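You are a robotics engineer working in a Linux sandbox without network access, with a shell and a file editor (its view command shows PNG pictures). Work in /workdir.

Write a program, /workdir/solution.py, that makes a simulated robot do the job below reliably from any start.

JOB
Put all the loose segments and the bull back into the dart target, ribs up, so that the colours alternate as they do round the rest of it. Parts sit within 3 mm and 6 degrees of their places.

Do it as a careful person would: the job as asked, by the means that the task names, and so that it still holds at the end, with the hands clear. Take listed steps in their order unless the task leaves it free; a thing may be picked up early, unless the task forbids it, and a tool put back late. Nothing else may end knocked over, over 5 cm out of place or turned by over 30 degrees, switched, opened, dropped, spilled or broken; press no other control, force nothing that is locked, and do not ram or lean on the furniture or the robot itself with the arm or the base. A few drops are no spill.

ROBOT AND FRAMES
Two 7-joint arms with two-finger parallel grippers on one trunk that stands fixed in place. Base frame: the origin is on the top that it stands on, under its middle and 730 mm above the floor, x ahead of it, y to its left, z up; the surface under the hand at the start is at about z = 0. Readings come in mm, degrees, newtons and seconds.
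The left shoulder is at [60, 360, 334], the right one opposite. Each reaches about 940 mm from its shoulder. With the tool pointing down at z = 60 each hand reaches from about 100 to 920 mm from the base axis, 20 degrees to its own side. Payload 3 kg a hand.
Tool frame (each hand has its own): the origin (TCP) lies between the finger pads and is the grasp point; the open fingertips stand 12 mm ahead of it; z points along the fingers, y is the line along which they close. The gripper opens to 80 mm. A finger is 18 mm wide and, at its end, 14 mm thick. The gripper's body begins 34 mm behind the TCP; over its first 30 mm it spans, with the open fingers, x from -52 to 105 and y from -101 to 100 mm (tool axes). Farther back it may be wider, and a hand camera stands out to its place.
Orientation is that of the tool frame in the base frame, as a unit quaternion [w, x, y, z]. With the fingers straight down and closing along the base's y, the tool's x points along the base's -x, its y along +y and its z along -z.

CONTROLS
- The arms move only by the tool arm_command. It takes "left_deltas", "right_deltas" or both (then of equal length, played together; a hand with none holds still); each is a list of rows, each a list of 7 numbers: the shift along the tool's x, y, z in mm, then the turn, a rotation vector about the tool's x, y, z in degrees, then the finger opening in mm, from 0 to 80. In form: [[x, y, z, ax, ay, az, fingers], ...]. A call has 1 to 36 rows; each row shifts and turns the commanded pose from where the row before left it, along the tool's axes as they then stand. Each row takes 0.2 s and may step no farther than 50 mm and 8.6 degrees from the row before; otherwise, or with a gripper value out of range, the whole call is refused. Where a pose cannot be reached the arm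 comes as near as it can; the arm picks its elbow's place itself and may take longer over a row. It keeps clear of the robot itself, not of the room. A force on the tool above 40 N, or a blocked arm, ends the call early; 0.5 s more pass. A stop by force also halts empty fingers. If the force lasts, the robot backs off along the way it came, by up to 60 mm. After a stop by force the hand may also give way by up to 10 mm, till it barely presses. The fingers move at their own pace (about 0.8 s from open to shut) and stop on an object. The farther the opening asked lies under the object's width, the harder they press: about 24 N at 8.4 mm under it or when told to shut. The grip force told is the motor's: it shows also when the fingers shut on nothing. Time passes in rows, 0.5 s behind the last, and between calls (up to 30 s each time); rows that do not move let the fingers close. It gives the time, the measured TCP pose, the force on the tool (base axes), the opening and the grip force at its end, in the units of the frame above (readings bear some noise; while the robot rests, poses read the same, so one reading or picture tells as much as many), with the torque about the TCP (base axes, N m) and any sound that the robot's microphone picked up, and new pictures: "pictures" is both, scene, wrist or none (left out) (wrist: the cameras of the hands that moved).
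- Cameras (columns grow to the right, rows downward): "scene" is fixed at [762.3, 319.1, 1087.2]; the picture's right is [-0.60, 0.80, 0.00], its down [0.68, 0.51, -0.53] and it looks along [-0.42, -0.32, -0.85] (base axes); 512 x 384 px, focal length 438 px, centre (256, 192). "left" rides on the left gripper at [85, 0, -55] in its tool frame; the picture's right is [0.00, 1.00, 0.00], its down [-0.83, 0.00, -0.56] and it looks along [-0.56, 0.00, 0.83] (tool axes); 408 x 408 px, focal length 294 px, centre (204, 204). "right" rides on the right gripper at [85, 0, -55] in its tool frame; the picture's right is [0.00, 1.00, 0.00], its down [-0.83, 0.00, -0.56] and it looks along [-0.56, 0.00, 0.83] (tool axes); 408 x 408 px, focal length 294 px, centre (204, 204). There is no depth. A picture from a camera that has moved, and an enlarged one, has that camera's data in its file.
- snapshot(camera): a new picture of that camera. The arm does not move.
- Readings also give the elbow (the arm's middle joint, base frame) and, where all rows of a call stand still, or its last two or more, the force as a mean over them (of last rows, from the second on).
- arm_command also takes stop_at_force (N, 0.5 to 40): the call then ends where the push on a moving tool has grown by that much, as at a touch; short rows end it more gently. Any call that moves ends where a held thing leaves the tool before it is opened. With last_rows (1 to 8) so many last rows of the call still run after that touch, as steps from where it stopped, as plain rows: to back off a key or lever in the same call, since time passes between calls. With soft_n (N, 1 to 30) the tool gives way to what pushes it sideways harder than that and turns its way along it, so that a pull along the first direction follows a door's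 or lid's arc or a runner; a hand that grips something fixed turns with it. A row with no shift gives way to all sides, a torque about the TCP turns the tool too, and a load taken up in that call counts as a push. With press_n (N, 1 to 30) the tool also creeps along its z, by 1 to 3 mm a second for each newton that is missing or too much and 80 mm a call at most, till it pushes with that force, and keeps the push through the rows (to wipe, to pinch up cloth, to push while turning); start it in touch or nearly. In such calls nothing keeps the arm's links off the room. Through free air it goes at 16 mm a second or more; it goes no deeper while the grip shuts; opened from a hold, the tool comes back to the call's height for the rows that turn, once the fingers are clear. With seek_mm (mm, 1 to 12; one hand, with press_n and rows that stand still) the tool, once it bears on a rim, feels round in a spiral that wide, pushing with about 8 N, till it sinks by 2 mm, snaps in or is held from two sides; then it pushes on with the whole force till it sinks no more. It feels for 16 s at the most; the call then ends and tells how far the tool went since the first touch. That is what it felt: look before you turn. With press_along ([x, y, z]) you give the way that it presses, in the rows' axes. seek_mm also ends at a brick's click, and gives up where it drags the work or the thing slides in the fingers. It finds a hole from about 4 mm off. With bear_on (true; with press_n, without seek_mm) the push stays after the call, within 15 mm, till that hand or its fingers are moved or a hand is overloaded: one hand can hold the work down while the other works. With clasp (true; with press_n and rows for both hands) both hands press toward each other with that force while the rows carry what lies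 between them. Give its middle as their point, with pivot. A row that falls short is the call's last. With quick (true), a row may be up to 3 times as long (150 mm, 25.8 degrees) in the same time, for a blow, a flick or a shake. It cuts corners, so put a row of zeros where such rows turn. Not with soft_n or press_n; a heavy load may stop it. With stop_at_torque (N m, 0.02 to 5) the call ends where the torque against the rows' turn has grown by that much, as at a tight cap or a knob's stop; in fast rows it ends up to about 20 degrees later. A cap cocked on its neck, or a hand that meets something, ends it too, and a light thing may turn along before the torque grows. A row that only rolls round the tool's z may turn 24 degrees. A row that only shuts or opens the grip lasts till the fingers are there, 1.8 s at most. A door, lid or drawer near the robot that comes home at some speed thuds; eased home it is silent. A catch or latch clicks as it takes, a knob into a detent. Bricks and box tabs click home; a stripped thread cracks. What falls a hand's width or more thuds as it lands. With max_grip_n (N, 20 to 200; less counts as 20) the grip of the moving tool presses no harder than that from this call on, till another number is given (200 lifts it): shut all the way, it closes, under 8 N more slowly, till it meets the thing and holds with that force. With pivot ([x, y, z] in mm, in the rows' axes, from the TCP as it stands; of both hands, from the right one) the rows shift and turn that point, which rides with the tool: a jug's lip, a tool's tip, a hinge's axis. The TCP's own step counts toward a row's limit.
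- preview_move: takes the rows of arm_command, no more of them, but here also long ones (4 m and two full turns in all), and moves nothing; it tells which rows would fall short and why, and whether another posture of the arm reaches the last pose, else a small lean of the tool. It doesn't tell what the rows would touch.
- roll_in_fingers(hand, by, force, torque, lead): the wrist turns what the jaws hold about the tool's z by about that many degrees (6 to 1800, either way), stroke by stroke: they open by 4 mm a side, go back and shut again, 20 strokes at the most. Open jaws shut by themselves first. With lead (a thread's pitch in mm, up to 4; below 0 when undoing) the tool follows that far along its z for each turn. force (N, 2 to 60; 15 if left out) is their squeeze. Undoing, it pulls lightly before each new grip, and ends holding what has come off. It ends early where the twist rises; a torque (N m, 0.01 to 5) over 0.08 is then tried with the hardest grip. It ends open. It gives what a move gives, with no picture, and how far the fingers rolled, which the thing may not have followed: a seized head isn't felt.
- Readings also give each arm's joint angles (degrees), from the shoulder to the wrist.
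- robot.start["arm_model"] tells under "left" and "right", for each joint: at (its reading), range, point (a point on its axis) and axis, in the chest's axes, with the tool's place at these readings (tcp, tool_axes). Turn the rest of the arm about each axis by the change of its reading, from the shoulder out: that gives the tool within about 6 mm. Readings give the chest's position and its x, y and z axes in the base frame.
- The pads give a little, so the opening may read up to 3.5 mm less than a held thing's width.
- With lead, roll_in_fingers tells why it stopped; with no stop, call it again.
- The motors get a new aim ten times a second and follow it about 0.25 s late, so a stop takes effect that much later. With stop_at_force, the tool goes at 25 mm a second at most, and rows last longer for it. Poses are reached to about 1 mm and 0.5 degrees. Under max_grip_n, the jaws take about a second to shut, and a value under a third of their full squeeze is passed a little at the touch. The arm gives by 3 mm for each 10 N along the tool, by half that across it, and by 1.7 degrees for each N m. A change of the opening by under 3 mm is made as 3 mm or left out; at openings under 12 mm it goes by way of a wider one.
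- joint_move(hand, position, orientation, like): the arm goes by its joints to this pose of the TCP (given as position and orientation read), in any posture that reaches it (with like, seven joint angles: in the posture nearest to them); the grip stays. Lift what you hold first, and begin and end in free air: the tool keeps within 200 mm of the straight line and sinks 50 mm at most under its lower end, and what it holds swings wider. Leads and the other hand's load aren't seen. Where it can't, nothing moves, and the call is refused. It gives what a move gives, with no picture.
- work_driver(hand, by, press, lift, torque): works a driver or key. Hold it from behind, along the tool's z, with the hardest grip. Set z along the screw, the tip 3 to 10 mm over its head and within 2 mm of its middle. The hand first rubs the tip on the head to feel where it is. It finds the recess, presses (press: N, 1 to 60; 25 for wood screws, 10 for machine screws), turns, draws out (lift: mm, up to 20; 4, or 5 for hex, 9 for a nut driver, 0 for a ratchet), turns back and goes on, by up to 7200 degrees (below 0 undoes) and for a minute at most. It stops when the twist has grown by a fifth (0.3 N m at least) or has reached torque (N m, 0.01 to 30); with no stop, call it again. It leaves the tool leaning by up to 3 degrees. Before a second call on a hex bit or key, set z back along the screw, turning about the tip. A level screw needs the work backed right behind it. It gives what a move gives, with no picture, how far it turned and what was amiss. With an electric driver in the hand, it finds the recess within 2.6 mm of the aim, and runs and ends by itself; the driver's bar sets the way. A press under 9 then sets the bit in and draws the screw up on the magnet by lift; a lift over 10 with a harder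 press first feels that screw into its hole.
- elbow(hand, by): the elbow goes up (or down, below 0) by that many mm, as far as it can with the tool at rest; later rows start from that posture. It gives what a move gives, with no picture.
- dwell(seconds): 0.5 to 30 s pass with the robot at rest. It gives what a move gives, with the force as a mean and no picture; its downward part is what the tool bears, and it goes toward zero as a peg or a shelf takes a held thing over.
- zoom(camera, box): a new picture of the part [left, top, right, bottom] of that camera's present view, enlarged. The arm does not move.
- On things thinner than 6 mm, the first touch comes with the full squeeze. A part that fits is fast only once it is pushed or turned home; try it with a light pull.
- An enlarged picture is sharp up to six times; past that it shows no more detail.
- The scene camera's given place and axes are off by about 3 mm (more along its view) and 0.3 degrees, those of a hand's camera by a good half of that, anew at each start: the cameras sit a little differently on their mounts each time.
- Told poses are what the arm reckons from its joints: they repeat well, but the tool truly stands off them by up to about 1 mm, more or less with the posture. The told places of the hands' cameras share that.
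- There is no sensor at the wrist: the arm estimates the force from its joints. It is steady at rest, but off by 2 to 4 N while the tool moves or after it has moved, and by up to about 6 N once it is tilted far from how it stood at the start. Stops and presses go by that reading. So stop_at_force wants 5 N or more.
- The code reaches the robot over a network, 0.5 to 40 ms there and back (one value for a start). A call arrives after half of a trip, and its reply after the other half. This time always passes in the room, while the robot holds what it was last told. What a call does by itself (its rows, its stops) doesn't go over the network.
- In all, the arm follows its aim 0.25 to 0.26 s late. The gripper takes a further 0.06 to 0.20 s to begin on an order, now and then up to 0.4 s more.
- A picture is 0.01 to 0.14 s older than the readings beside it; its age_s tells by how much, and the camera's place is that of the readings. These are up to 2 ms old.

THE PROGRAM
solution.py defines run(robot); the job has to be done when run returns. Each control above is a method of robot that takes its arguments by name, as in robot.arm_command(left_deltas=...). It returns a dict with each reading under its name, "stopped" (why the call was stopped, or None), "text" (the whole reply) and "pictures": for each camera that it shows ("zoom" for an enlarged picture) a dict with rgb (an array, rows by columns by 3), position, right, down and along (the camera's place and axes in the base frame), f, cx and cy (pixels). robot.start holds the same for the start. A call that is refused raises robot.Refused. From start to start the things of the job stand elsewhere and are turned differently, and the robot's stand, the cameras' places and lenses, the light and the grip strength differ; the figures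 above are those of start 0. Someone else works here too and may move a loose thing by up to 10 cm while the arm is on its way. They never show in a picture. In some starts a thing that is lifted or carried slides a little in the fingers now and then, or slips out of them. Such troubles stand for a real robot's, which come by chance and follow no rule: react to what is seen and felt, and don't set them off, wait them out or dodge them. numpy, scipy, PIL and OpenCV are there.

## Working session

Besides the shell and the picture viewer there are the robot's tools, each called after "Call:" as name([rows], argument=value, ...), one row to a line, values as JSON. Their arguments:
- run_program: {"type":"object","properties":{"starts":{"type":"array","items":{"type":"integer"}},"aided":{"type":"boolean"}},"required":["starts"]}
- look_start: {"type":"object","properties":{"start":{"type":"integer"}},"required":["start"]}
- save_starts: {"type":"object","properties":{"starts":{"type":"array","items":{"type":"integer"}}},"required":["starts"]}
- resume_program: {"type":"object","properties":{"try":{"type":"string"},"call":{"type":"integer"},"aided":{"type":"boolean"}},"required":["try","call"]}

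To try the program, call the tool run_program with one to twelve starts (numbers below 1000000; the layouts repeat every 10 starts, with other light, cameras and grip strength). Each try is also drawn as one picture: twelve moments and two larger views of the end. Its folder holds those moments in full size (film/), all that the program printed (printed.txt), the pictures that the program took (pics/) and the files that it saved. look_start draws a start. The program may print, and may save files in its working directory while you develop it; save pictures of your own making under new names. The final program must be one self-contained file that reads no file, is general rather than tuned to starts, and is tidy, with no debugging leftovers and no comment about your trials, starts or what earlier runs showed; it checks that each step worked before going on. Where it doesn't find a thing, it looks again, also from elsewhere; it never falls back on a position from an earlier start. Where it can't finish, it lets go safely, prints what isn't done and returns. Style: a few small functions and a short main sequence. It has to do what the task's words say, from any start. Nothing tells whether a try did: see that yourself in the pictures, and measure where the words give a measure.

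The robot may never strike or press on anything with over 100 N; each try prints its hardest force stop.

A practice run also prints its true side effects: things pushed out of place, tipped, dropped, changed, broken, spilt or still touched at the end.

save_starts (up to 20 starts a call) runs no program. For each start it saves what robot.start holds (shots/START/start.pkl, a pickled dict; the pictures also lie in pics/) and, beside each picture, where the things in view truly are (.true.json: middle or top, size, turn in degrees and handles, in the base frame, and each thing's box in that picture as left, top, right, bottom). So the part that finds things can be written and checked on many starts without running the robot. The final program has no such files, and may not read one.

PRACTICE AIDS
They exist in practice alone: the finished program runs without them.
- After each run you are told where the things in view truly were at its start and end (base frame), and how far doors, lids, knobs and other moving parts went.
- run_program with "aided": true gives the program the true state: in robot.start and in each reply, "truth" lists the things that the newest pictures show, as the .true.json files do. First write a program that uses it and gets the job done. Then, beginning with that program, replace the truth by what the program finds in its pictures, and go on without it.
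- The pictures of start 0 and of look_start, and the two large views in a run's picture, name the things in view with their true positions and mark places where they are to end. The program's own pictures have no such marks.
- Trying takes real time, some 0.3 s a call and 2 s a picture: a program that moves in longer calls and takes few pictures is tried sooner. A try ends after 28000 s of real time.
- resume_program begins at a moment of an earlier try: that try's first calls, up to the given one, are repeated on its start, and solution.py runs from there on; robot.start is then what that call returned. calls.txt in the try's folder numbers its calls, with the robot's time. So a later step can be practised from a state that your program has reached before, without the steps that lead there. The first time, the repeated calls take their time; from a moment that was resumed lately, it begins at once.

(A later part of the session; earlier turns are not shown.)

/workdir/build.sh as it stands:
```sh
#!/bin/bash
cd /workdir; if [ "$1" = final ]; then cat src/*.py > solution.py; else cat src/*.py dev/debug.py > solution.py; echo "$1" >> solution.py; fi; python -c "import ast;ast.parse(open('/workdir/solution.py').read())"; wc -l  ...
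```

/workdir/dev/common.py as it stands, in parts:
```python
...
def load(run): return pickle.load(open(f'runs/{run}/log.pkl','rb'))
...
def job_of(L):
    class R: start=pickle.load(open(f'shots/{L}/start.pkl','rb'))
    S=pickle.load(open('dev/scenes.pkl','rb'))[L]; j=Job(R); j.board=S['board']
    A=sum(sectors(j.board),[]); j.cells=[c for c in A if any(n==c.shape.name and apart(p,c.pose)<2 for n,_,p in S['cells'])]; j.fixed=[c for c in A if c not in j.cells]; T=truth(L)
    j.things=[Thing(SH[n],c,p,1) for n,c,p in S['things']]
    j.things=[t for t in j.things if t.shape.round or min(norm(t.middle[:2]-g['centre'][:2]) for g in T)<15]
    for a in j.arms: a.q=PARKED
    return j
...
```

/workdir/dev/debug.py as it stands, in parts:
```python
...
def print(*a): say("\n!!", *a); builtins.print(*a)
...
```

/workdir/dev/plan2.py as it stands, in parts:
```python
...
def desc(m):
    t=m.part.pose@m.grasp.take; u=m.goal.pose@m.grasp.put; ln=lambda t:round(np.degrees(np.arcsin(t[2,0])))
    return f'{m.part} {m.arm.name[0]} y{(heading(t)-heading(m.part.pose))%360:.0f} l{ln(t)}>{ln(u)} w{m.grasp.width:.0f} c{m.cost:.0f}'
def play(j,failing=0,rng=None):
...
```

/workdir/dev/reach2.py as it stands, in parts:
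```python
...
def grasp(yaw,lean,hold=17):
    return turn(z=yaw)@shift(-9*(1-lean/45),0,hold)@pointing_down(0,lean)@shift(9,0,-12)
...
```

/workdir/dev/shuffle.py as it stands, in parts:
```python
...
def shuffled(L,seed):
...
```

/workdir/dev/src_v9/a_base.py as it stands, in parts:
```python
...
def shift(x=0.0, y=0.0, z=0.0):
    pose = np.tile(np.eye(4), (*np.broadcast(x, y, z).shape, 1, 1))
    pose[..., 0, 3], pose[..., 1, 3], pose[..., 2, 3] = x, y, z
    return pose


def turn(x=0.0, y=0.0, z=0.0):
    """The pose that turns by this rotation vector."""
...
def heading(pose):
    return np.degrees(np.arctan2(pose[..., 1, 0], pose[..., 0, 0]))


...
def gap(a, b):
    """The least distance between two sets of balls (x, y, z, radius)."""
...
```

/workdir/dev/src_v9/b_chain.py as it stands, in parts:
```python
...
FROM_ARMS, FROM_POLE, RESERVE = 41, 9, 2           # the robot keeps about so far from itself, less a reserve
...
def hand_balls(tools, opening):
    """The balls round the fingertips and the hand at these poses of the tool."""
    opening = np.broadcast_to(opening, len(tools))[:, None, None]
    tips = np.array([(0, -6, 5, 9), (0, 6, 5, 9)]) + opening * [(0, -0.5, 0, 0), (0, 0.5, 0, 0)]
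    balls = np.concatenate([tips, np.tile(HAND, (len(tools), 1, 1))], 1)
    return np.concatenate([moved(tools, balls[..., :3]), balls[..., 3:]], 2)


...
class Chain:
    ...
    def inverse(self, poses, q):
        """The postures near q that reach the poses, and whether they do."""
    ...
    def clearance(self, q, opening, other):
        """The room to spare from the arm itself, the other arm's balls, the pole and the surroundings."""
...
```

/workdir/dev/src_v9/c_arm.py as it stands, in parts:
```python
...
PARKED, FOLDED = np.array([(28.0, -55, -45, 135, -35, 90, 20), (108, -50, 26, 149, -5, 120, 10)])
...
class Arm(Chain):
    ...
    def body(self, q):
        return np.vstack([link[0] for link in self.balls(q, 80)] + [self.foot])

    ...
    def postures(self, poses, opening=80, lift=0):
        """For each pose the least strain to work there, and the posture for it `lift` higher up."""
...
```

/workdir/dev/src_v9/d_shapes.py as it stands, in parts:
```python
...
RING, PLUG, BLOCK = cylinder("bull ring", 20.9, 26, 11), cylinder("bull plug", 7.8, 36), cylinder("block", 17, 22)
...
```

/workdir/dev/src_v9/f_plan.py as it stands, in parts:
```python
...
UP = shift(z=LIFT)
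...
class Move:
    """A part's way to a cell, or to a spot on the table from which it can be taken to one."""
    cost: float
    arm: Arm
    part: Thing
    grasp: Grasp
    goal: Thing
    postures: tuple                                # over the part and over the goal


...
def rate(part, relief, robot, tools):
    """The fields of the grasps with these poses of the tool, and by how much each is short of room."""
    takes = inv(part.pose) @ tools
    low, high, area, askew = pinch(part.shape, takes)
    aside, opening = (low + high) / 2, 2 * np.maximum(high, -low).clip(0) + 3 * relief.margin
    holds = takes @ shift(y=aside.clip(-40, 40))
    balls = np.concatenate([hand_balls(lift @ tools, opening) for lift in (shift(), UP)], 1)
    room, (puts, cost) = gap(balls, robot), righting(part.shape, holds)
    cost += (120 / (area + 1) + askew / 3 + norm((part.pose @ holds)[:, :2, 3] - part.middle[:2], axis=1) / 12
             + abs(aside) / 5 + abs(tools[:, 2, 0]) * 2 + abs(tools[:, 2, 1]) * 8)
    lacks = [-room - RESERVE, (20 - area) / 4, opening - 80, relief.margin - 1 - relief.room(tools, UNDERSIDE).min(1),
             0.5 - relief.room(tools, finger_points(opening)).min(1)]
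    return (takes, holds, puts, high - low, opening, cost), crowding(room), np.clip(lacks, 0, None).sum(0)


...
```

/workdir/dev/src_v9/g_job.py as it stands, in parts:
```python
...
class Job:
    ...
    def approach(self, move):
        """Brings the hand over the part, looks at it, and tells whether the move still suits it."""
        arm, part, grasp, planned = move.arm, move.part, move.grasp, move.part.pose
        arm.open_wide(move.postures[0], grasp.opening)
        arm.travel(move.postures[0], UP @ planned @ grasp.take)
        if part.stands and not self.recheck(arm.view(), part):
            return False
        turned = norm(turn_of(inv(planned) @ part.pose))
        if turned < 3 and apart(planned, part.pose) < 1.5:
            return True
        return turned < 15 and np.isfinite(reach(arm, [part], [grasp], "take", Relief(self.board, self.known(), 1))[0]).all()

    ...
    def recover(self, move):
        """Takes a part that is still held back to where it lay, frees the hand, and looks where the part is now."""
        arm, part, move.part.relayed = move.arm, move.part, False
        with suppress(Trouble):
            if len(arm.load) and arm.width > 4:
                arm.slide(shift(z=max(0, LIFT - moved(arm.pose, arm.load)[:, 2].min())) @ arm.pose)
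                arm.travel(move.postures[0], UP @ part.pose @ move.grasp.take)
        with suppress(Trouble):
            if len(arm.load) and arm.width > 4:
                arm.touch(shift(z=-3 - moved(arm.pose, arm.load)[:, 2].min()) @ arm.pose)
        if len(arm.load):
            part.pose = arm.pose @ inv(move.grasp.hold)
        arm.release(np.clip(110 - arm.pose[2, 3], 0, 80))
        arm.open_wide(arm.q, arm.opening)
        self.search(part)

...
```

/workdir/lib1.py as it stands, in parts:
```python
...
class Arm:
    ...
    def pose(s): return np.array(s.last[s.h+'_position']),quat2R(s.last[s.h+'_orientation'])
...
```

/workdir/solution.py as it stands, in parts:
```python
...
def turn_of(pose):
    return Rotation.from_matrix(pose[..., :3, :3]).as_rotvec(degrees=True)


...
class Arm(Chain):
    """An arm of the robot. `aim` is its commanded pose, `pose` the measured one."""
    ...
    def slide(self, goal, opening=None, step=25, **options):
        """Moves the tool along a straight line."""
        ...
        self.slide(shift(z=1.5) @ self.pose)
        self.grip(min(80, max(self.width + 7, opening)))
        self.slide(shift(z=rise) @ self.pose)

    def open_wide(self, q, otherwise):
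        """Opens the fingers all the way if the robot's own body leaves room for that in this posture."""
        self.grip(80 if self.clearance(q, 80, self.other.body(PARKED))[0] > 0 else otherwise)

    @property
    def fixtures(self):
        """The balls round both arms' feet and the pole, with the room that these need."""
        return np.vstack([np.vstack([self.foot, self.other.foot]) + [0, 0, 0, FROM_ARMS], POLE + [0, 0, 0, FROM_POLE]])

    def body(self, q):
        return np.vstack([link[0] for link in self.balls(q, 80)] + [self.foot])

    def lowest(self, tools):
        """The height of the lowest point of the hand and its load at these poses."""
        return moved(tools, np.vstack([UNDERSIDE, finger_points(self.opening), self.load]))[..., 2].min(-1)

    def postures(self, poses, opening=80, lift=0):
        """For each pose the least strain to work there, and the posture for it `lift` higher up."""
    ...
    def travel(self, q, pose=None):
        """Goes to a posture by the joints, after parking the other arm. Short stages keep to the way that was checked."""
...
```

```bash
cd /workdir && cat > dev/refusals.py <<'E'
exec(open('dev/common.py').read())
import re
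j=job_of(6); a=j.arms[0]; F=a.other.foot
for run in '026_start46 030_start36 030_start56 031_start66 032_start6 038_start106 040_start86 040_start96'.split():
    for l in open(f'runs/{run}/calls_dev.txt'):
        m=re.match(r'(\d+) \S+ l (\w+) (\{.*\}) goal \[(.*?)\] miss \[(.*?)\] (\S+) q \[(.*?)\] F .* w (\S+) (.*)',l)
        if not m: continue
        g=np.array(m[4].split(),float); miss=np.array(m[5].split(),float)
        if norm(g[:2]-[185,-335])<30 and g[2]<100 and (m[2]=='joint_move' or m[3]!='{}'):
            T=shift(*g[:3])@turn(*g[3:]); B=hand_balls(T[None],float(m[8]))[0]
            d=np.array([gap(b[None],F)-FROM_ARMS for b in B]); o=np.argsort(d)[:3]
            print(run,m[1],m[2][:5],g[:3],'yaw %.0f lean %.0f roll %.0f'%(heading(T),np.degrees(np.arcsin(T[2,0])),np.degrees(np.arcsin(T[2,1]))),'w',m[8],'REFUSED' if norm(miss)>50 else miss,[(int(i),round(d[i],1)) for i in o],m[9][:30])
print(list(enumerate(hand_balls(shift()[None],0)[0].tolist())))
E
python dev/refusals.py 2>&1 | sed 's/np.float64//g' | cut -c1-1200
```

```text
026_start46 532 joint [ 186.7 -337.4   77.3] yaw -25 lean -30 roll 4 w 41.3 [34.7 31.8 -1.1] [(1, (-2.0)), (15, (-2.0)), (10, (5.0))] 
026_start46 554 joint [ 184.9 -343.3   79. ] yaw -29 lean -30 roll 7 w 27.5 REFUSED [(15, (-2.0)), (1, (-1.8)), (10, (3.2))] 
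026_start46 576 joint [ 187.5 -336.9   78.1] yaw -23 lean -30 roll 5 w 40.3 [-1.  -0.   0.1] [(15, (-0.4)), (1, (-0.2)), (10, (7.7))] 
026_start46 579 arm_c [ 188.  -336.6   30.1] yaw -24 lean -30 roll 5 w 40.3 [ 0.2 -0.4 34.7] [(15, (0.3)), (1, (0.5)), (10, (7.5))] stopped in row 6 (left hand): 
026_start46 580 arm_c [ 188.  -336.6   30.1] yaw -24 lean -30 roll 5 w 40.3 [-0.4  1.  -0.3] [(15, (0.3)), (1, (0.5)), (10, (7.5))] 
030_start36 725 joint [ 185.7 -337.1   77.4] yaw -24 lean -28 roll 10 w 37.1 [-0.2  0.5 -0.7] [(15, (-0.6)), (1, (-0.5)), (10, (6.5))] 
030_start36 728 arm_c [ 186.2 -337.    29.4] yaw -25 lean -28 roll 10 w 37.1 [-0.4 -0.4  0.2] [(1, (-0.2)), (15, (0.2)), (10, (6.2))] 
030_start56 553 joint [ 185.4 -343.8   77.3] yaw -33 lean -28 roll 11 w 27.0 REFUSED [(1, (-2.0)), (10, (-1.1)), (15, (-0.2))] 
030_start56 576 joint [ 187.7 -340.    77.3] yaw -23 lean -28 roll 7 w 40.0 [-0.1  0.1 -0.3] [(15, (-1.7)), (1, (1.0)), (24, (6.6))] 
030_start56 579 arm_c [ 188.5 -339.9   29.3] yaw -23 lean -28 roll 7 w 40.0 [-0.5 -0.6  0.4] [(15, (-0.9)), (1, (2.1)), (24, (7.4))] 
031_start66 706 joint [ 185.1 -343.9   78.8] yaw -29 lean -30 roll 8 w 26.0 REFUSED [(15, (-1.5)), (1, (-1.3)), (10, (3.5))] 
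031_start66 728 joint [ 185.  -343.4   78.8] yaw -29 lean -30 roll 7 w 27.1 REFUSED [(15, (-1.8)), (1, (-1.8)), (10, (2.8))] 
031_start66 751 joint [ 187.3 -318.    81.3] yaw -1 lean -30 roll -6 w 75.8 [-0.2  0.9  0.1] [(15, (-0.2)), (1, (5.0)), (24, (7.4))] 
031_start66 754 arm_c [ 188.6 -317.5   33.3] yaw -1 lean -30 roll -6 w 75.8 [-0.3  0.3  0.3] [(15, (1.3)), (1, (6.7)), (14, (9.0))] 
032_start6 592 joint [ 186.7 -337.5   76.4] yaw -25 lean -29 roll 7 w 40.0 [-0.4 -0.2 -0.5] [(1, (-1.2)), (15, (-1.1)), (10, (5.0))] 
032_start6 595 joint [ 188.5 -335.8   77.8] yaw -21 lean -30 roll 4 w 43.0 [-0.4  0.2  0.1] [(15, (0.2)), (1, (0.9)), (24, (8.5))] 
032_start6 598 arm_c [ 188.8 -335.7   29.8] yaw -22 lean -30 roll 4 w 43.0 [-0.   0.2 -0.3] [(15, (0.6)), (1, (1.4)), (24, (8.9))] 
038_start106 567 joint [ 197.4 -337.6   87.2] yaw -14 lean -22 roll 6 w 33.1 [0.  0.1 0.1] [(15, (1.0)), (24, (9.0)), (14, (10.5))] 
038_start106 568 joint [ 186.9 -339.3   77.4] yaw -26 lean -29 roll 8 w 33.1 [ 0.7 -0.3  0.4] [(15, (-0.1)), (1, (0.1)), (10, (6.2))] 
038_start106 571 arm_c [ 189.7 -341.3   29.4] yaw -26 lean -29 roll 8 w 33.1 [ 0.6 -0.5 -0.5] [(15, (2.4)), (1, (3.2)), (10, (9.0))] 
040_start86 669 joint [ 185.5 -337.5   78.9] yaw -22 lean -31 roll 4 w 35.1 REFUSED [(15, (-2.1)), (1, (-1.0)), (24, (6.3))] 
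040_start86 692 joint [ 187.3 -340.3   77.3] yaw -30 lean -29 roll 8 w 34.2 REFUSED [(1, (-0.9)), (15, (0.7)), (10, (2.8))] 
040_start86 716 joint [ 187.3 -320.    80.5] yaw 2 lean -30 roll -6 w 69.9 [-0.3  1.1 -0.2] [(15, (-0.3)), (14, (5.6)), (24, (6.9))] 
040_start86 719 arm_c [ 188.  -320.2   32.5] yaw 2 lean -30 roll -6 w 69.9 [0.  0.2 0.8] [(15, (0.3)), (14, (6.5)), (24, (7.6))] 
040_start96 597 joint [ 188.6 -335.4   77.6] yaw -22 lean -30 roll 4 w 45.4 [-0.3  0.6 -0.8] [(1, (0.3)), (15, (0.4)), (24, (8.7))] 
040_start96 600 joint [ 187.9 -345.4   77.3] yaw -18 lean -30 roll 3 w 30.4 [ 0.2  0.5 -0.3] [(15, (-1.9)), (1, (3.8)), (24, (6.1))] 
040_start96 603 arm_c [ 188.9 -345.    29.3] yaw -18 lean -30 roll 3 w 30.4 [ 0.1  0.1 -0.1] [(15, (-0.9)), (1, (4.9)), (24, (7.2))] 
[(0, [0.0, -6.0, 5.0, 9.0]), (1, [0.0, 6.0, 5.0, 9.0]), (2, [0.0, -75.0, -60.0, 29.0]), (3, [0.0, -75.0, -88.0, 29.0]), (4, [0.0, -38.0, -60.0, 29.0]), (5, [0.0, -38.0, -88.0, 29.0]), (6, [0.0, 0.0, -60.0, 29.0]), (7, [0.0, 0.0, -88.0, 29.0]), (8, [0.0, 38.0, -60.0, 29.0]), (9, [0.0, 38.0, -88.0, 29.0]), (10, [0.0, 75.0, -60.0, 29.0]), (11, [0.0, 75.0, -88.0, 29.0]), (12, [0.0, -84.0, -50.0, 17.0]), (13, [0.0, 84.0, -50.0, 17.0]), (14, [-48.0, -11.0, -49.0, 4.0]), (15, [-48.0, 11.0, -49.0, 4.0]), (16, [-48.0, -11.0, -72.0, 4.0]), (17, [-48.0, 11.0, -72.0, 4.0]), (18, [101.0, -11.0, -66.0, 4.0]), (19, [101.0, 11.0, -66.0, 4.0]), (20, [101.0, -11.0, -85.0, 4.0]), (21, [101.0, 11.0, -85.0, 4.0]), (22, [80.0, 0.0, -70.0, 18.0]), (23, [50.0, 0.0, -75.0, 14.0]), (24, [-32.0, 0.0, -60.0, 18.0]), (25, [0.0, -68.0, -125.0, 28.0]), (26, [0.0, 68.0, -125.0, 28.0]), (27, [0.0, 0.0, -120.0, 48.0]), (28, [0.0, 0.0, -160.0, 48.0]), (29, [0.0, 0.0, -200.0, 48.0]), (30, [0.0, 0.0, -245.0, 48.0])]
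```

```bash
cd /workdir && sed -i 's|+ abs(aside) / 5 + abs|+ (aside / 5) ** 2 + abs|' src/f_plan.py && grep -n "aside / 5" src/f_plan.py && cat > dev/backoff.py <<'E'
exec(open('dev/shuffle.py').read().split("if __name__=='__main__':\n  for seed")[0])
def watch(j,tag):
    nm=j.next_move
    def f():
        m=nm()
        if m:
            a=m.arm; T=UP@m.part.pose@m.grasp.take; q=m.postures[0]; o=a.other.body(PARKED)
            c=[a.clearance(a.inverse((T@shift(z=-b))[None],q[None])[0],m.grasp.opening,o)[0] for b in (0,4,8)]
            aside=(inv(m.grasp.take)@m.grasp.hold)[1,3]
            if min(c)<2 or abs(aside)>8: print(tag,desc(m),'aside %.0f'%aside,np.round(c,1),flush=True)
        return m
    j.next_move=f
for s in map(int,sys.argv[1:]):
    j=job_of(s) if s<10 else shuffled(s%10,s); watch(j,s); n,out=play(j); left=[str(t) for t in j.things if t.shape is not BLOCK]
    if left or any('NOWAY' in o for o in out): print(s,'LEFT',left,out)
E
(OMP_NUM_THREADS=1 timeout 570 python dev/backoff.py 0 1 2 3 4 6 11 15 17 > /tmp/b_a.txt 2>&1 & OMP_NUM_THREADS=1 timeout 570 python dev/backoff.py 5 6 7 8 9 25 31 > /tmp/b_b.txt 2>&1; wait); cut -c1-200 /tmp/b_a.txt /tmp/b_b.txt
```

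```text
78:             + (aside / 5) ** 2 + abs(tools[:, 2, 0]) * 2 + abs(tools[:, 2, 1]) * 8)
3 yellow wide segment at 75, 153 r y360 l-6>-6 w45 c11 aside 2 [1.4 1.4 1.5]
6 red short ring segment at 176, -341 l y170 l-30>-30 w20 c24 aside 5 [-0.4  1.5  3.6]
5 black wide segment at -23, -216 l y195 l54>54 w12 c29 aside -9 [3.5 6.  8.4]
6 red short ring segment at 176, -341 l y171 l-28>-26 w21 c23 aside 6 [0.3 2.1 4.1]
25 green long ring segment at 179, 408 r y360 l50>50 w20 c14 aside -0 [1.1 3.8 6.3]
```

```bash
cd /workdir && python - <<'E'
p='src/f_plan.py'; s=open(p).read()
old='''    postures: tuple                                # over the part and over the goal
'''
assert old in s
s=s.replace(old,old+'''
    @property
    def over_part(self):
        """The tool over the part, drawn back a little: it gets nearer to the robot by a slide than by the joints."""
        return UP @ self.part.pose @ self.grasp.take @ shift(z=-8)
''')
open(p,'w').write(s)
p='src/g_job.py'; s=open(p).read()
for old in ('arm.travel(move.postures[0], UP @ planned @ grasp.take)','arm.travel(move.postures[0], UP @ part.pose @ move.grasp.take)'):
    assert old in s; s=s.replace(old,'arm.travel(move.postures[0], move.over_part)')
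open(p,'w').write(s)
E
cat src/[a-f]*.py > solution.py; cat >> solution.py <<E
import pickle
np.set_printoptions(precision=1, suppress=True)
def run(robot):
    robot.start["arm_model"]=$(python -c "import pickle;print(repr(pickle.load(open('shots/6/start.pkl','rb'))['arm_model']))")
    a,b=Arm(robot,"left"),Arm(robot,"right"); a.other,b.other=b,a; a.opening=35; home=a.q.copy()
    for g,w in (([185.5,-337.5,78.9,-169.7,31.1,47.8],35),([187.3,-340.3,77.3,167.7,-40.6,-46.7],34)):
        T=shift(*g[:3])@turn(*g[3:]); q=a.postures(T[None],w)[1][0]
        if not q.any() or True: q=a.inverse(T[None],np.array([[45.3,61.7,40.4,75.4,-9.3,67.5,-122.]]))[0][0]
        for back in (8,):
            try:
                a.travel(q,T@shift(z=-back)); print("arrived",back,(a.pose-T)[:3,3]); print(a.slide(T),(a.pose-T)[:3,3],norm(turn_of(inv(T)@a.pose)))
                a.travel(home); print("left again")
            except Trouble as t: print(back,t)
E
```

```text
(no output)
```

Call:
resume_program(try="040_start86", call=669)

```text
start 86: the program ran to its end; ended at 1117 s after 6 calls; force stops 0; side effects: none; picture: runs/042_start86/film.png
truly, at the start (base frame, mm): narrow segment middle [414.0, 298.0, 13.0], turned -109.0 degrees; short ring segment middle [490.0, -569.0, 13.0], turned -12.0 degrees; wide segment middle [168.0, 164.0, 13.0], turned 23.0 degrees; long ring segment middle [332.0, 94.0, 13.0], turned -8.0 degrees; narrow segment middle [334.0, -545.0, 13.0], turned -45.0 degrees; short ring segment middle [177.0, -340.0, 13.0], turned 75.0 degrees; wide segment middle [485.0, -480.0, 13.0], turned -67.0 degrees; long ring segment middle [230.0, -544.0, 13.0], turned 5.0 degrees; narrow segment middle [510.0, 93.0, 13.0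], turned -93.0 degrees; short ring segment middle [260.0, 99.0, 13.0], turned 150.0 degrees; wide segment middle [333.0, -632.0, 13.0], turned -76.0 degrees; long ring segment middle [279.0, -464.0, 13.0], turned 3.0 degrees; narrow segment middle [204.0, 298.0, 13.0], turned -105.0 degrees; short ring segment middle [121.0, 71.0, 13.0], turned 17.0 degrees; wide segment middle [121.0, -524.0, 13.0], turned 52.0 degrees; long ring segment middle [477.0, 198.0, 13.0], turned -36.0 degrees
truly, at the end (base frame, mm): narrow segment middle [342.0, -161.0, 21.0], turned 63.0 degrees; short ring segment middle [298.0, -138.0, 21.0], turned 63.0 degrees; wide segment middle [251.0, -214.0, 21.0], turned 99.0 degrees; long ring segment middle [233.0, -105.0, 21.0], turned 64.0 degrees; narrow segment middle [337.0, -180.0, 21.0], turned 81.0 degrees; short ring segment middle [177.0, -340.0, 13.0], turned 75.0 degrees; wide segment middle [251.0, -167.0, 21.0], turned 81.0 degrees; long ring segment middle [233.0, -275.0, 21.0], turned 117.0 degrees; narrow segment middle [336.0, -200.0, 21.0], turned 99.0 degrees; short ring segment middle [287.0, -207.0, 21.0], turned 99.0 degrees; wide segment middle [266.0, -121.0, 21.0], turned 63.0 degrees; long ring segment middle [215.0, -220.0, 21.0], turned 100.0 degrees; narrow segment middle [343.0, -219.0, 21.0], turned 117.0 degrees; short ring segment middle [287.0, -172.0, 21.0], turned 81.0 degrees; wide segment middle [266.0, -259.0, 21.0], turned 117.0 degrees; long ring segment middle [215.0, -161.0, 21.0], turned 83.0 degrees
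arrived 8 [ 3.5 -0.8  6.3]
True [0.2 0.1 0.3] 0.10096173341269381
left again
arrived 8 [ 3.1 -1.7  6.2]
True [ 0.7 -0.2  2.4] 0.10402166379731062
left again
```

```bash
cd /workdir && rm -rf dev/src_v10 && cp -r src dev/src_v10 && ./build.sh "CAP=1800"
```

```text
1531 solution.py
```

Call:
run_program(starts=[86,116,126,136,115,125,118,111,113,112])

```text
start 86: the program ran to its end; ended at 1247 s after 715 calls; force stops 0; side effects: none; picture: runs/043_start86/film.png
truly, at the start (base frame, mm): narrow segment middle [414.0, 298.0, 13.0], turned -109.0 degrees; short ring segment middle [490.0, -569.0, 13.0], turned -12.0 degrees; wide segment middle [168.0, 164.0, 13.0], turned 23.0 degrees; long ring segment middle [332.0, 94.0, 13.0], turned -8.0 degrees; narrow segment middle [334.0, -545.0, 13.0], turned -45.0 degrees; short ring segment middle [177.0, -340.0, 13.0], turned 75.0 degrees; wide segment middle [485.0, -480.0, 13.0], turned -67.0 degrees; long ring segment middle [230.0, -544.0, 13.0], turned 5.0 degrees; narrow segment middle [510.0, 93.0, 13.0], turned -93.0 degrees; short ring segment middle [260.0, 99.0, 13.0], turned 150.0 degrees; wide segment middle [333.0, -632.0, 13.0], turned -76.0 degrees; long ring segment middle [279.0, -464.0, 13.0], turned 3.0 degrees; narrow segment middle [204.0, 298.0, 13.0], turned -105.0 degrees; short ring segment middle [121.0, 71.0, 13.0], turned 17.0 degrees; wide segment middle [121.0, -524.0, 13.0], turned 52.0 degrees; long ring segment middle [477.0, 198.0, 13.0], turned -36.0 degrees
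truly, at the end (base frame, mm): narrow segment middle [342.0, -160.0, 21.0], turned 63.0 degrees; short ring segment middle [298.0, -138.0, 21.0], turned 64.0 degrees; wide segment middle [251.0, -214.0, 21.0], turned 99.0 degrees; long ring segment middle [233.0, -105.0, 21.0], turned 64.0 degrees; narrow segment middle [336.0, -180.0, 21.0], turned 81.0 degrees; short ring segment middle [298.0, -242.0, 21.0], turned 116.0 degrees; wide segment middle [251.0, -167.0, 21.0], turned 81.0 degrees; long ring segment middle [233.0, -275.0, 21.0], turned 117.0 degrees; narrow segment middle [336.0, -201.0, 21.0], turned 99.0 degrees; short ring segment middle [287.0, -208.0, 21.0], turned 99.0 degrees; wide segment middle [265.0, -122.0, 21.0], turned 63.0 degrees; long ring segment middle [216.0, -219.0, 21.0], turned 99.0 degrees; narrow segment middle [342.0, -220.0, 21.0], turned 117.0 degrees; short ring segment middle [287.0, -172.0, 21.0], turned 81.0 degrees; wide segment middle [266.0, -259.0, 21.0], turned 117.0 degrees; long ring segment middle [214.0, -160.0, 21.0], turned 81.0 degrees

start 116: the program ran to its end; ended at 1030 s after 617 calls; force stops 0; side effects: none; picture: runs/043_start116/film.png
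truly, at the start (base frame, mm): narrow segment middle [414.0, 298.0, 13.0], turned -109.0 degrees; short ring segment middle [490.0, -569.0, 13.0], turned -12.0 degrees; wide segment middle [168.0, 164.0, 13.0], turned 23.0 degrees; long ring segment middle [332.0, 94.0, 13.0], turned -8.0 degrees; narrow segment middle [334.0, -545.0, 13.0], turned -45.0 degrees; short ring segment middle [177.0, -340.0, 13.0], turned 75.0 degrees; wide segment middle [485.0, -480.0, 13.0], turned -67.0 degrees; long ring segment middle [230.0, -544.0, 13.0], turned 5.0 degrees; narrow segment middle [510.0, 93.0, 13.0], turned -93.0 degrees; short ring segment middle [260.0, 99.0, 13.0], turned 150.0 degrees; wide segment middle [333.0, -632.0, 13.0], turned -76.0 degrees; long ring segment middle [279.0, -464.0, 13.0], turned 3.0 degrees; narrow segment middle [204.0, 298.0, 13.0], turned -105.0 degrees; short ring segment middle [121.0, 71.0, 13.0], turned 17.0 degrees; wide segment middle [121.0, -524.0, 13.0], turned 52.0 degrees; long ring segment middle [477.0, 198.0, 13.0], turned -36.0 degrees
truly, at the end (base frame, mm): narrow segment middle [342.0, -160.0, 21.0], turned 63.0 degrees; short ring segment middle [299.0, -138.0, 21.0], turned 63.0 degrees; wide segment middle [252.0, -214.0, 21.0], turned 99.0 degrees; long ring segment middle [233.0, -106.0, 21.0], turned 62.0 degrees; narrow segment middle [336.0, -180.0, 21.0], turned 81.0 degrees; short ring segment middle [298.0, -242.0, 21.0], turned 117.0 degrees; wide segment middle [251.0, -167.0, 21.0], turned 81.0 degrees; long ring segment middle [232.0, -275.0, 21.0], turned 117.0 degrees; narrow segment middle [336.0, -200.0, 21.0], turned 99.0 degrees; short ring segment middle [287.0, -208.0, 21.0],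 turned 99.0 degrees; wide segment middle [265.0, -121.0, 21.0], turned 63.0 degrees; long ring segment middle [216.0, -220.0, 21.0], turned 99.0 degrees; narrow segment middle [343.0, -220.0, 21.0], turned 117.0 degrees; short ring segment middle [287.0, -172.0, 21.0], turned 81.0 degrees; wide segment middle [266.0, -258.0, 21.0], turned 117.0 degrees; long ring segment middle [215.0, -161.0, 21.0], turned 81.0 degrees

start 126: the program ran to its end; ended at 1046 s after 619 calls; force stops 0; side effects: none; picture: runs/043_start126/film.png
truly, at the start (base frame, mm): narrow segment middle [414.0, 298.0, 13.0], turned -109.0 degrees; short ring segment middle [490.0, -569.0, 13.0], turned -12.0 degrees; wide segment middle [168.0, 164.0, 13.0], turned 23.0 degrees; long ring segment middle [332.0, 94.0, 13.0], turned -8.0 degrees; narrow segment middle [334.0, -545.0, 13.0], turned -45.0 degrees; short ring segment middle [177.0, -340.0, 13.0], turned 75.0 degrees; wide segment middle [485.0, -480.0, 13.0], turned -67.0 degrees; long ring segment middle [230.0, -544.0, 13.0], turned 5.0 degrees; narrow segment middle [510.0, 93.0, 13.0], turned -93.0 degrees; short ring segment middle [260.0, 99.0, 13.0], turned 150.0 degrees; wide segment middle [333.0, -632.0, 13.0], turned -76.0 degrees; long ring segment middle [279.0, -464.0, 13.0], turned 3.0 degrees; narrow segment middle [204.0, 298.0, 13.0], turned -105.0 degrees; short ring segment middle [121.0, 71.0, 13.0], turned 17.0 degrees; wide segment middle [121.0, -524.0, 13.0], turned 52.0 degrees; long ring segment middle [477.0, 198.0, 13.0], turned -36.0 degrees
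truly, at the end (base frame, mm): narrow segment middle [342.0, -161.0, 21.0], turned 63.0 degrees; short ring segment middle [298.0, -139.0, 21.0], turned 63.0 degrees; wide segment middle [251.0, -214.0, 21.0], turned 99.0 degrees; long ring segment middle [233.0, -105.0, 21.0], turned 64.0 degrees; narrow segment middle [337.0, -180.0, 21.0], turned 81.0 degrees; short ring segment middle [298.0, -242.0, 21.0], turned 118.0 degrees; wide segment middle [251.0, -166.0, 21.0], turned 81.0 degrees; long ring segment middle [233.0, -275.0, 21.0], turned 117.0 degrees; narrow segment middle [336.0, -200.0, 21.0], turned 99.0 degrees; short ring segment middle [287.0, -208.0, 21.0], turned 99.0 degrees; wide segment middle [266.0, -122.0, 21.0], turned 63.0 degrees; long ring segment middle [215.0, -219.0, 21.0], turned 99.0 degrees; narrow segment middle [342.0, -220.0, 21.0], turned 117.0 degrees; short ring segment middle [287.0, -172.0, 21.0], turned 81.0 degrees; wide segment middle [265.0, -259.0, 21.0], turned 117.0 degrees; long ring segment middle [215.0, -161.0, 21.0], turned 83.0 degrees

start 136: the program ran to its end; ended at 1109 s after 652 calls; force stops 0; side effects: none; picture: runs/043_start136/film.png
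truly, at the start (base frame, mm): narrow segment middle [414.0, 298.0, 13.0], turned -109.0 degrees; short ring segment middle [490.0, -569.0, 13.0], turned -12.0 degrees; wide segment middle [168.0, 164.0, 13.0], turned 23.0 degrees; long ring segment middle [332.0, 94.0, 13.0], turned -8.0 degrees; narrow segment middle [334.0, -545.0, 13.0], turned -45.0 degrees; short ring segment middle [177.0, -340.0, 13.0], turned 75.0 degrees; wide segment middle [485.0, -480.0, 13.0], turned -67.0 degrees; long ring segment middle [230.0, -544.0, 13.0], turned 5.0 degrees; narrow segment middle [510.0, 93.0, 13.0], turned -93.0 degrees; short ring segment middle [260.0, 99.0, 13.0], turned 150.0 degrees; wide segment middle [333.0, -632.0, 13.0], turned -76.0 degrees; long ring segment middle [279.0, -464.0, 13.0], turned 3.0 degrees; narrow segment middle [204.0, 298.0, 13.0], turned -105.0 degrees; short ring segment middle [121.0, 71.0, 13.0], turned 17.0 degrees; wide segment middle [121.0, -524.0, 13.0], turned 52.0 degrees; long ring segment middle [477.0, 198.0, 13.0], turned -36.0 degrees
truly, at the end (base frame, mm): narrow segment middle [342.0, -161.0, 21.0], turned 63.0 degrees; short ring segment middle [298.0, -138.0, 21.0], turned 63.0 degrees; wide segment middle [251.0, -213.0, 21.0], turned 99.0 degrees; long ring segment middle [232.0, -105.0, 21.0], turned 63.0 degrees; narrow segment middle [336.0, -180.0, 21.0], turned 81.0 degrees; short ring segment middle [298.0, -242.0, 21.0], turned 116.0 degrees; wide segment middle [251.0, -167.0, 21.0], turned 81.0 degrees; long ring segment middle [234.0, -275.0, 21.0], turned 116.0 degrees; narrow segment middle [337.0, -200.0, 21.0], turned 99.0 degrees; short ring segment middle [287.0, -208.0, 21.0],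 turned 99.0 degrees; wide segment middle [266.0, -121.0, 21.0], turned 63.0 degrees; long ring segment middle [216.0, -219.0, 21.0], turned 99.0 degrees; narrow segment middle [342.0, -219.0, 21.0], turned 117.0 degrees; short ring segment middle [287.0, -172.0, 21.0], turned 81.0 degrees; wide segment middle [266.0, -258.0, 21.0], turned 117.0 degrees; long ring segment middle [215.0, -161.0, 21.0], turned 81.0 degrees
black narrow segment at 217, 294: the part slipped out
green short ring segment at 489, -569: the fingers don't hold the part

start 115: the program ran to its end; ended at 1397 s after 787 calls; force stops 0; side effects: none; picture: runs/043_start115/film.png
truly, at the start (base frame, mm): narrow segment middle [267.0, 609.0, 13.0], turned -85.0 degrees; short ring segment middle [463.0, -186.0, 13.0], turned 22.0 degrees; wide segment middle [161.0, 512.0, 13.0], turned 148.0 degrees; long ring segment middle [185.0, 388.0, 13.0], turned -5.0 degrees; narrow segment middle [340.0, -215.0, 13.0], turned -110.0 degrees; short ring segment middle [120.0, 10.0, 13.0], turned -67.0 degrees; wide segment middle [480.0, -79.0, 13.0], turned -26.0 degrees; long ring segment middle [211.0, -165.0, 13.0], turned 1.0 degrees; narrow segment middle [466.0, 479.0, 13.0], turned 178.0 degrees; short ring segment middle [282.0, 475.0, 13.0], turned -83.0 degrees; wide segment middle [180.0, -297.0, 13.0], turned -83.0 degrees; long ring segment middle [297.0, -92.0, 13.0], turned 18.0 degrees; narrow segment middle [106.0, 627.0, 13.0], turned -55.0 degrees; short ring segment middle [256.0, 404.0, 13.0], turned 105.0 degrees; wide segment middle [-22.0, -215.0, 13.0], turned -58.0 degrees; long ring segment middle [413.0, 541.0, 13.0], turned 98.0 degrees
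truly, at the end (base frame, mm): narrow segment middle [292.0, 190.0, 21.0], turned 63.0 degrees; short ring segment middle [248.0, 212.0, 21.0], turned 64.0 degrees; wide segment middle [202.0, 136.0, 21.0], turned 99.0 degrees; long ring segment middle [183.0, 245.0, 21.0], turned 64.0 degrees; narrow segment middle [292.0, 130.0, 21.0], turned 117.0 degrees; short ring segment middle [248.0, 108.0, 21.0], turned 118.0 degrees; wide segment middle [202.0, 184.0, 21.0], turned 81.0 degrees; long ring segment middle [163.0, 190.0, 21.0], turned 82.0 degrees; narrow segment middle [285.0, 150.0, 21.0], turned 99.0 degrees; short ring segment middle [237.0, 142.0, 21.0], turned 100.0 degrees; wide segment middle [215.0, 229.0, 21.0], turned 63.0 degrees; long ring segment middle [164.0, 131.0, 21.0], turned 99.0 degrees; narrow segment middle [286.0, 170.0, 21.0], turned 81.0 degrees; short ring segment middle [237.0, 178.0, 21.0], turned 81.0 degrees; wide segment middle [216.0, 92.0, 21.0], turned 117.0 degrees; long ring segment middle [183.0, 75.0, 21.0], turned 117.0 degrees
black narrow segment at 116, 633: the fingers don't hold the part

start 125: the program ran to its end; ended at 2052 s after 1148 calls; force stops 0; side effects: none; picture: runs/043_start125/film.png
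truly, at the start (base frame, mm): narrow segment middle [267.0, 609.0, 13.0], turned -85.0 degrees; short ring segment middle [462.0, -187.0, 13.0], turned 22.0 degrees; wide segment middle [162.0, 512.0, 13.0], turned 148.0 degrees; long ring segment middle [185.0, 388.0, 13.0], turned -5.0 degrees; narrow segment middle [340.0, -216.0, 13.0], turned -110.0 degrees; short ring segment middle [120.0, 10.0, 13.0], turned -67.0 degrees; wide segment middle [480.0, -79.0, 13.0], turned -26.0 degrees; long ring segment middle [210.0, -166.0, 13.0], turned 1.0 degrees; narrow segment middle [466.0, 478.0, 13.0], turned 178.0 degrees; short ring segment middle [282.0, 475.0, 13.0], turned -83.0 degrees; wide segment middle [180.0, -297.0, 13.0], turned -83.0 degrees; long ring segment middle [297.0, -92.0, 13.0], turned 18.0 degrees; narrow segment middle [107.0, 627.0, 13.0], turned -55.0 degrees; short ring segment middle [256.0, 404.0, 13.0], turned 105.0 degrees; wide segment middle [-22.0, -215.0, 13.0], turned -58.0 degrees; long ring segment middle [413.0, 541.0, 13.0], turned 98.0 degrees
truly, at the end (base frame, mm): narrow segment middle [292.0, 189.0, 21.0], turned 63.0 degrees; short ring segment middle [248.0, 211.0, 21.0], turned 64.0 degrees; wide segment middle [201.0, 136.0, 21.0], turned 99.0 degrees; long ring segment middle [184.0, 245.0, 21.0], turned 63.0 degrees; narrow segment middle [292.0, 131.0, 21.0], turned 117.0 degrees; short ring segment middle [248.0, 108.0, 21.0], turned 118.0 degrees; wide segment middle [201.0, 184.0, 21.0], turned 81.0 degrees; long ring segment middle [164.0, 190.0, 21.0], turned 81.0 degrees; narrow segment middle [286.0, 150.0, 21.0], turned 99.0 degrees; short ring segment middle [237.0, 142.0, 21.0], turned 100.0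 degrees; wide segment middle [216.0, 228.0, 21.0], turned 63.0 degrees; long ring segment middle [166.0, 130.0, 21.0], turned 99.0 degrees; narrow segment middle [286.0, 170.0, 21.0], turned 81.0 degrees; short ring segment middle [237.0, 178.0, 21.0], turned 81.0 degrees; wide segment middle [216.0, 92.0, 21.0], turned 117.0 degrees; long ring segment middle [182.0, 75.0, 21.0], turned 118.0 degrees
black wide segment at 480, -78: the fingers don't hold the part
black wide segment at 432, -139: the part slipped out
yellow narrow segment at 465, 468: the part slipped out
black narrow segment at 115, 633: the part slipped out
green bull ring at 256, -252: the part doesn't go into its cell
green bull ring at 259, -248: the part doesn't go into its cell
green bull ring at 261, -249: the part doesn't go into its cell
green bull ring at 262, -250: the part doesn't go into its cell
black wide segment at 367, 28: the fingers don't hold the part
black wide segment at -21, -215: the left arm finds no clear way
black wide segment at -19, -215: the part slipped out

start 118: the program ran to its end; ended at 1081 s after 645 calls; force stops 0; side effects: none; picture: runs/043_start118/film.png
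truly, at the start (base frame, mm): narrow segment middle [246.0, 267.0, 13.0], turned -92.0 degrees; short ring segment middle [434.0, -577.0, 13.0], turned -100.0 degrees; wide segment middle [98.0, 238.0, 13.0], turned -66.0 degrees; long ring segment middle [287.0, 207.0, 13.0], turned -23.0 degrees; narrow segment middle [308.0, -424.0, 13.0], turned 81.0 degrees; short ring segment middle [178.0, -285.0, 13.0], turned -35.0 degrees; wide segment middle [466.0, -383.0, 13.0], turned 47.0 degrees; long ring segment middle [145.0, -445.0, 13.0], turned -8.0 degrees; narrow segment middle [413.0, 203.0, 13.0], turned -144.0 degrees; short ring segment middle [414.0, 286.0, 13.0], turned -82.0 degrees; wide segment middle [366.0, -545.0, 13.0], turned 9.0 degrees; long ring segment middle [238.0, -353.0, 13.0], turned 40.0 degrees; narrow segment middle [275.0, 405.0, 13.0], turned -105.0 degrees; short ring segment middle [99.0, 56.0, 13.0], turned 79.0 degrees; wide segment middle [185.0, -542.0, 13.0], turned 140.0 degrees; long ring segment middle [499.0, 266.0, 13.0], turned -28.0 degrees
truly, at the end (base frame, mm): narrow segment middle [336.0, -100.0, 21.0], turned 99.0 degrees; short ring segment middle [298.0, -38.0, 21.0], turned 64.0 degrees; wide segment middle [251.0, -114.0, 21.0], turned 99.0 degrees; long ring segment middle [232.0, -4.0, 21.0], turned 63.0 degrees; narrow segment middle [342.0, -120.0, 21.0], turned 117.0 degrees; short ring segment middle [287.0, -73.0, 21.0], turned 81.0 degrees; wide segment middle [251.0, -67.0, 21.0], turned 81.0 degrees; long ring segment middle [215.0, -61.0, 21.0], turned 82.0 degrees; narrow segment middle [343.0, -61.0, 21.0], turned 63.0 degrees; short ring segment middle [287.0, -108.0, 21.0], turned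 100.0 degrees; wide segment middle [266.0, -21.0, 21.0], turned 63.0 degrees; long ring segment middle [215.0, -119.0, 21.0], turned 98.0 degrees; narrow segment middle [336.0, -80.0, 21.0], turned 81.0 degrees; short ring segment middle [298.0, -142.0, 21.0], turned 118.0 degrees; wide segment middle [266.0, -159.0, 21.0], turned 117.0 degrees; long ring segment middle [232.0, -176.0, 21.0], turned 116.0 degrees
the right arm was stopped on its way

start 111: the program ran to its end; ended at 1116 s after 649 calls; force stops 0; side effects: none; picture: runs/043_start111/film.png
truly, at the start (base frame, mm): narrow segment middle [339.0, 291.0, 13.0], turned -95.0 degrees; short ring segment middle [496.0, -574.0, 13.0], turned -92.0 degrees; wide segment middle [22.0, 111.0, 13.0], turned -169.0 degrees; long ring segment middle [288.0, 127.0, 13.0], turned -20.0 degrees; narrow segment middle [278.0, -505.0, 13.0], turned 83.0 degrees; short ring segment middle [257.0, -449.0, 13.0], turned 178.0 degrees; wide segment middle [433.0, -430.0, 13.0], turned -103.0 degrees; long ring segment middle [94.0, -483.0, 13.0], turned -32.0 degrees; narrow segment middle [375.0, 144.0, 13.0], turned -85.0 degrees; short ring segment middle [202.0, 250.0, 13.0], turned -101.0 degrees; wide segment middle [318.0, -578.0, 13.0], turned -70.0 degrees; long ring segment middle [329.0, -434.0, 13.0], turned -54.0 degrees; narrow segment middle [57.0, 197.0, 13.0], turned -69.0 degrees; short ring segment middle [172.0, 184.0, 13.0], turned 46.0 degrees; wide segment middle [113.0, -563.0, 13.0], turned 76.0 degrees; long ring segment middle [465.0, 200.0, 13.0], turned -38.0 degrees
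truly, at the end (base frame, mm): narrow segment middle [292.0, -111.0, 21.0], turned 63.0 degrees; short ring segment middle [248.0, -88.0, 21.0], turned 62.0 degrees; wide segment middle [201.0, -163.0, 21.0], turned 99.0 degrees; long ring segment middle [184.0, -56.0, 21.0], turned 63.0 degrees; narrow segment middle [292.0, -169.0, 21.0], turned 117.0 degrees; short ring segment middle [248.0, -192.0, 21.0], turned 118.0 degrees; wide segment middle [201.0, -117.0, 21.0], turned 81.0 degrees; long ring segment middle [182.0, -225.0, 21.0], turned 117.0 degrees; narrow segment middle [287.0, -150.0, 21.0], turned 99.0 degrees; short ring segment middle [237.0, -158.0, 21.0], turned 100.0 degrees; wide segment middle [216.0, -72.0, 21.0], turned 63.0 degrees; long ring segment middle [166.0, -170.0, 21.0], turned 99.0 degrees; narrow segment middle [286.0, -130.0, 21.0], turned 81.0 degrees; short ring segment middle [237.0, -122.0, 21.0], turned 81.0 degrees; wide segment middle [215.0, -208.0, 21.0], turned 117.0 degrees; long ring segment middle [164.0, -110.0, 21.0], turned 82.0 degrees

start 113: the program ran to its end; ended at 1075 s after 638 calls; force stops 0; side effects: none; picture: runs/043_start113/film.png
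truly, at the start (base frame, mm): narrow segment middle [192.0, 190.0, 13.0], turned -82.0 degrees; short ring segment middle [452.0, -508.0, 13.0], turned -172.0 degrees; wide segment middle [74.0, 155.0, 13.0], turned -177.0 degrees; long ring segment middle [290.0, 141.0, 13.0], turned -4.0 degrees; narrow segment middle [296.0, -516.0, 13.0], turned -165.0 degrees; short ring segment middle [202.0, -412.0, 13.0], turned -90.0 degrees; wide segment middle [400.0, -446.0, 13.0], turned -78.0 degrees; long ring segment middle [204.0, -514.0, 13.0], turned -9.0 degrees; narrow segment middle [398.0, 132.0, 13.0], turned -81.0 degrees; short ring segment middle [284.0, 220.0, 13.0], turned -109.0 degrees; wide segment middle [284.0, -624.0, 13.0], turned 38.0 degrees; long ring segment middle [274.0, -394.0, 13.0], turned 46.0 degrees; narrow segment middle [261.0, 316.0, 13.0], turned -55.0 degrees; short ring segment middle [168.0, 91.0, 13.0], turned 113.0 degrees; wide segment middle [194.0, -628.0, 13.0], turned 58.0 degrees; long ring segment middle [348.0, 209.0, 13.0], turned 14.0 degrees
truly, at the end (base frame, mm): narrow segment middle [292.0, -110.0, 21.0], turned 63.0 degrees; short ring segment middle [248.0, -88.0, 21.0], turned 63.0 degrees; wide segment middle [201.0, -164.0, 21.0], turned 99.0 degrees; long ring segment middle [183.0, -55.0, 21.0], turned 63.0 degrees; narrow segment middle [286.0, -130.0, 21.0], turned 81.0 degrees; short ring segment middle [248.0, -192.0, 21.0], turned 117.0 degrees; wide segment middle [201.0, -117.0, 21.0], turned 81.0 degrees; long ring segment middle [181.0, -225.0, 21.0], turned 117.0 degrees; narrow segment middle [286.0, -150.0, 21.0], turned 99.0 degrees; short ring segment middle [237.0, -158.0, 21.0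], turned 99.0 degrees; wide segment middle [215.0, -72.0, 21.0], turned 63.0 degrees; long ring segment middle [166.0, -170.0, 21.0], turned 99.0 degrees; narrow segment middle [292.0, -170.0, 21.0], turned 117.0 degrees; short ring segment middle [237.0, -123.0, 21.0], turned 81.0 degrees; wide segment middle [216.0, -208.0, 21.0], turned 117.0 degrees; long ring segment middle [165.0, -111.0, 21.0], turned 81.0 degrees

start 112: the program ran to its end; ended at 1111 s after 657 calls; force stops 0; side effects: none; picture: runs/043_start112/film.png
truly, at the start (base frame, mm): narrow segment middle [241.0, 186.0, 13.0], turned 95.0 degrees; short ring segment middle [469.0, -639.0, 13.0], turned -28.0 degrees; wide segment middle [114.0, 153.0, 13.0], turned -159.0 degrees; long ring segment middle [309.0, 87.0, 13.0], turned 25.0 degrees; narrow segment middle [345.0, -554.0, 13.0], turned -86.0 degrees; short ring segment middle [251.0, -440.0, 13.0], turned -34.0 degrees; wide segment middle [530.0, -461.0, 13.0], turned -154.0 degrees; long ring segment middle [223.0, -519.0, 13.0], turned -5.0 degrees; narrow segment middle [551.0, 97.0, 13.0], turned -142.0 degrees; short ring segment middle [396.0, 211.0, 13.0], turned -73.0 degrees; wide segment middle [326.0, -640.0, 13.0], turned -46.0 degrees; long ring segment middle [387.0, -471.0, 13.0], turned 24.0 degrees; narrow segment middle [219.0, 304.0, 13.0], turned -68.0 degrees; short ring segment middle [107.0, 40.0, 13.0], turned 178.0 degrees; wide segment middle [186.0, -655.0, 13.0], turned -126.0 degrees; long ring segment middle [458.0, 59.0, 13.0], turned -8.0 degrees
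truly, at the end (base frame, mm): narrow segment middle [342.0, -160.0, 21.0], turned 63.0 degrees; short ring segment middle [298.0, -138.0, 21.0], turned 63.0 degrees; wide segment middle [251.0, -214.0, 21.0], turned 99.0 degrees; long ring segment middle [215.0, -220.0, 21.0], turned 99.0 degrees; narrow segment middle [336.0, -180.0, 21.0], turned 81.0 degrees; short ring segment middle [298.0, -242.0, 21.0], turned 117.0 degrees; wide segment middle [251.0, -167.0, 21.0], turned 81.0 degrees; long ring segment middle [233.0, -275.0, 21.0], turned 117.0 degrees; narrow segment middle [336.0, -201.0, 21.0], turned 99.0 degrees; short ring segment middle [287.0, -208.0, 21.0], turned 100.0 degrees; wide segment middle [266.0, -121.0, 21.0], turned 63.0 degrees; long ring segment middle [234.0, -105.0, 21.0], turned 63.0 degrees; narrow segment middle [342.0, -220.0, 21.0], turned 117.0 degrees; short ring segment middle [287.0, -172.0, 21.0], turned 80.0 degrees; wide segment middle [266.0, -259.0, 21.0], turned 117.0 degrees; long ring segment middle [215.0, -160.0, 21.0], turned 81.0 degrees
```

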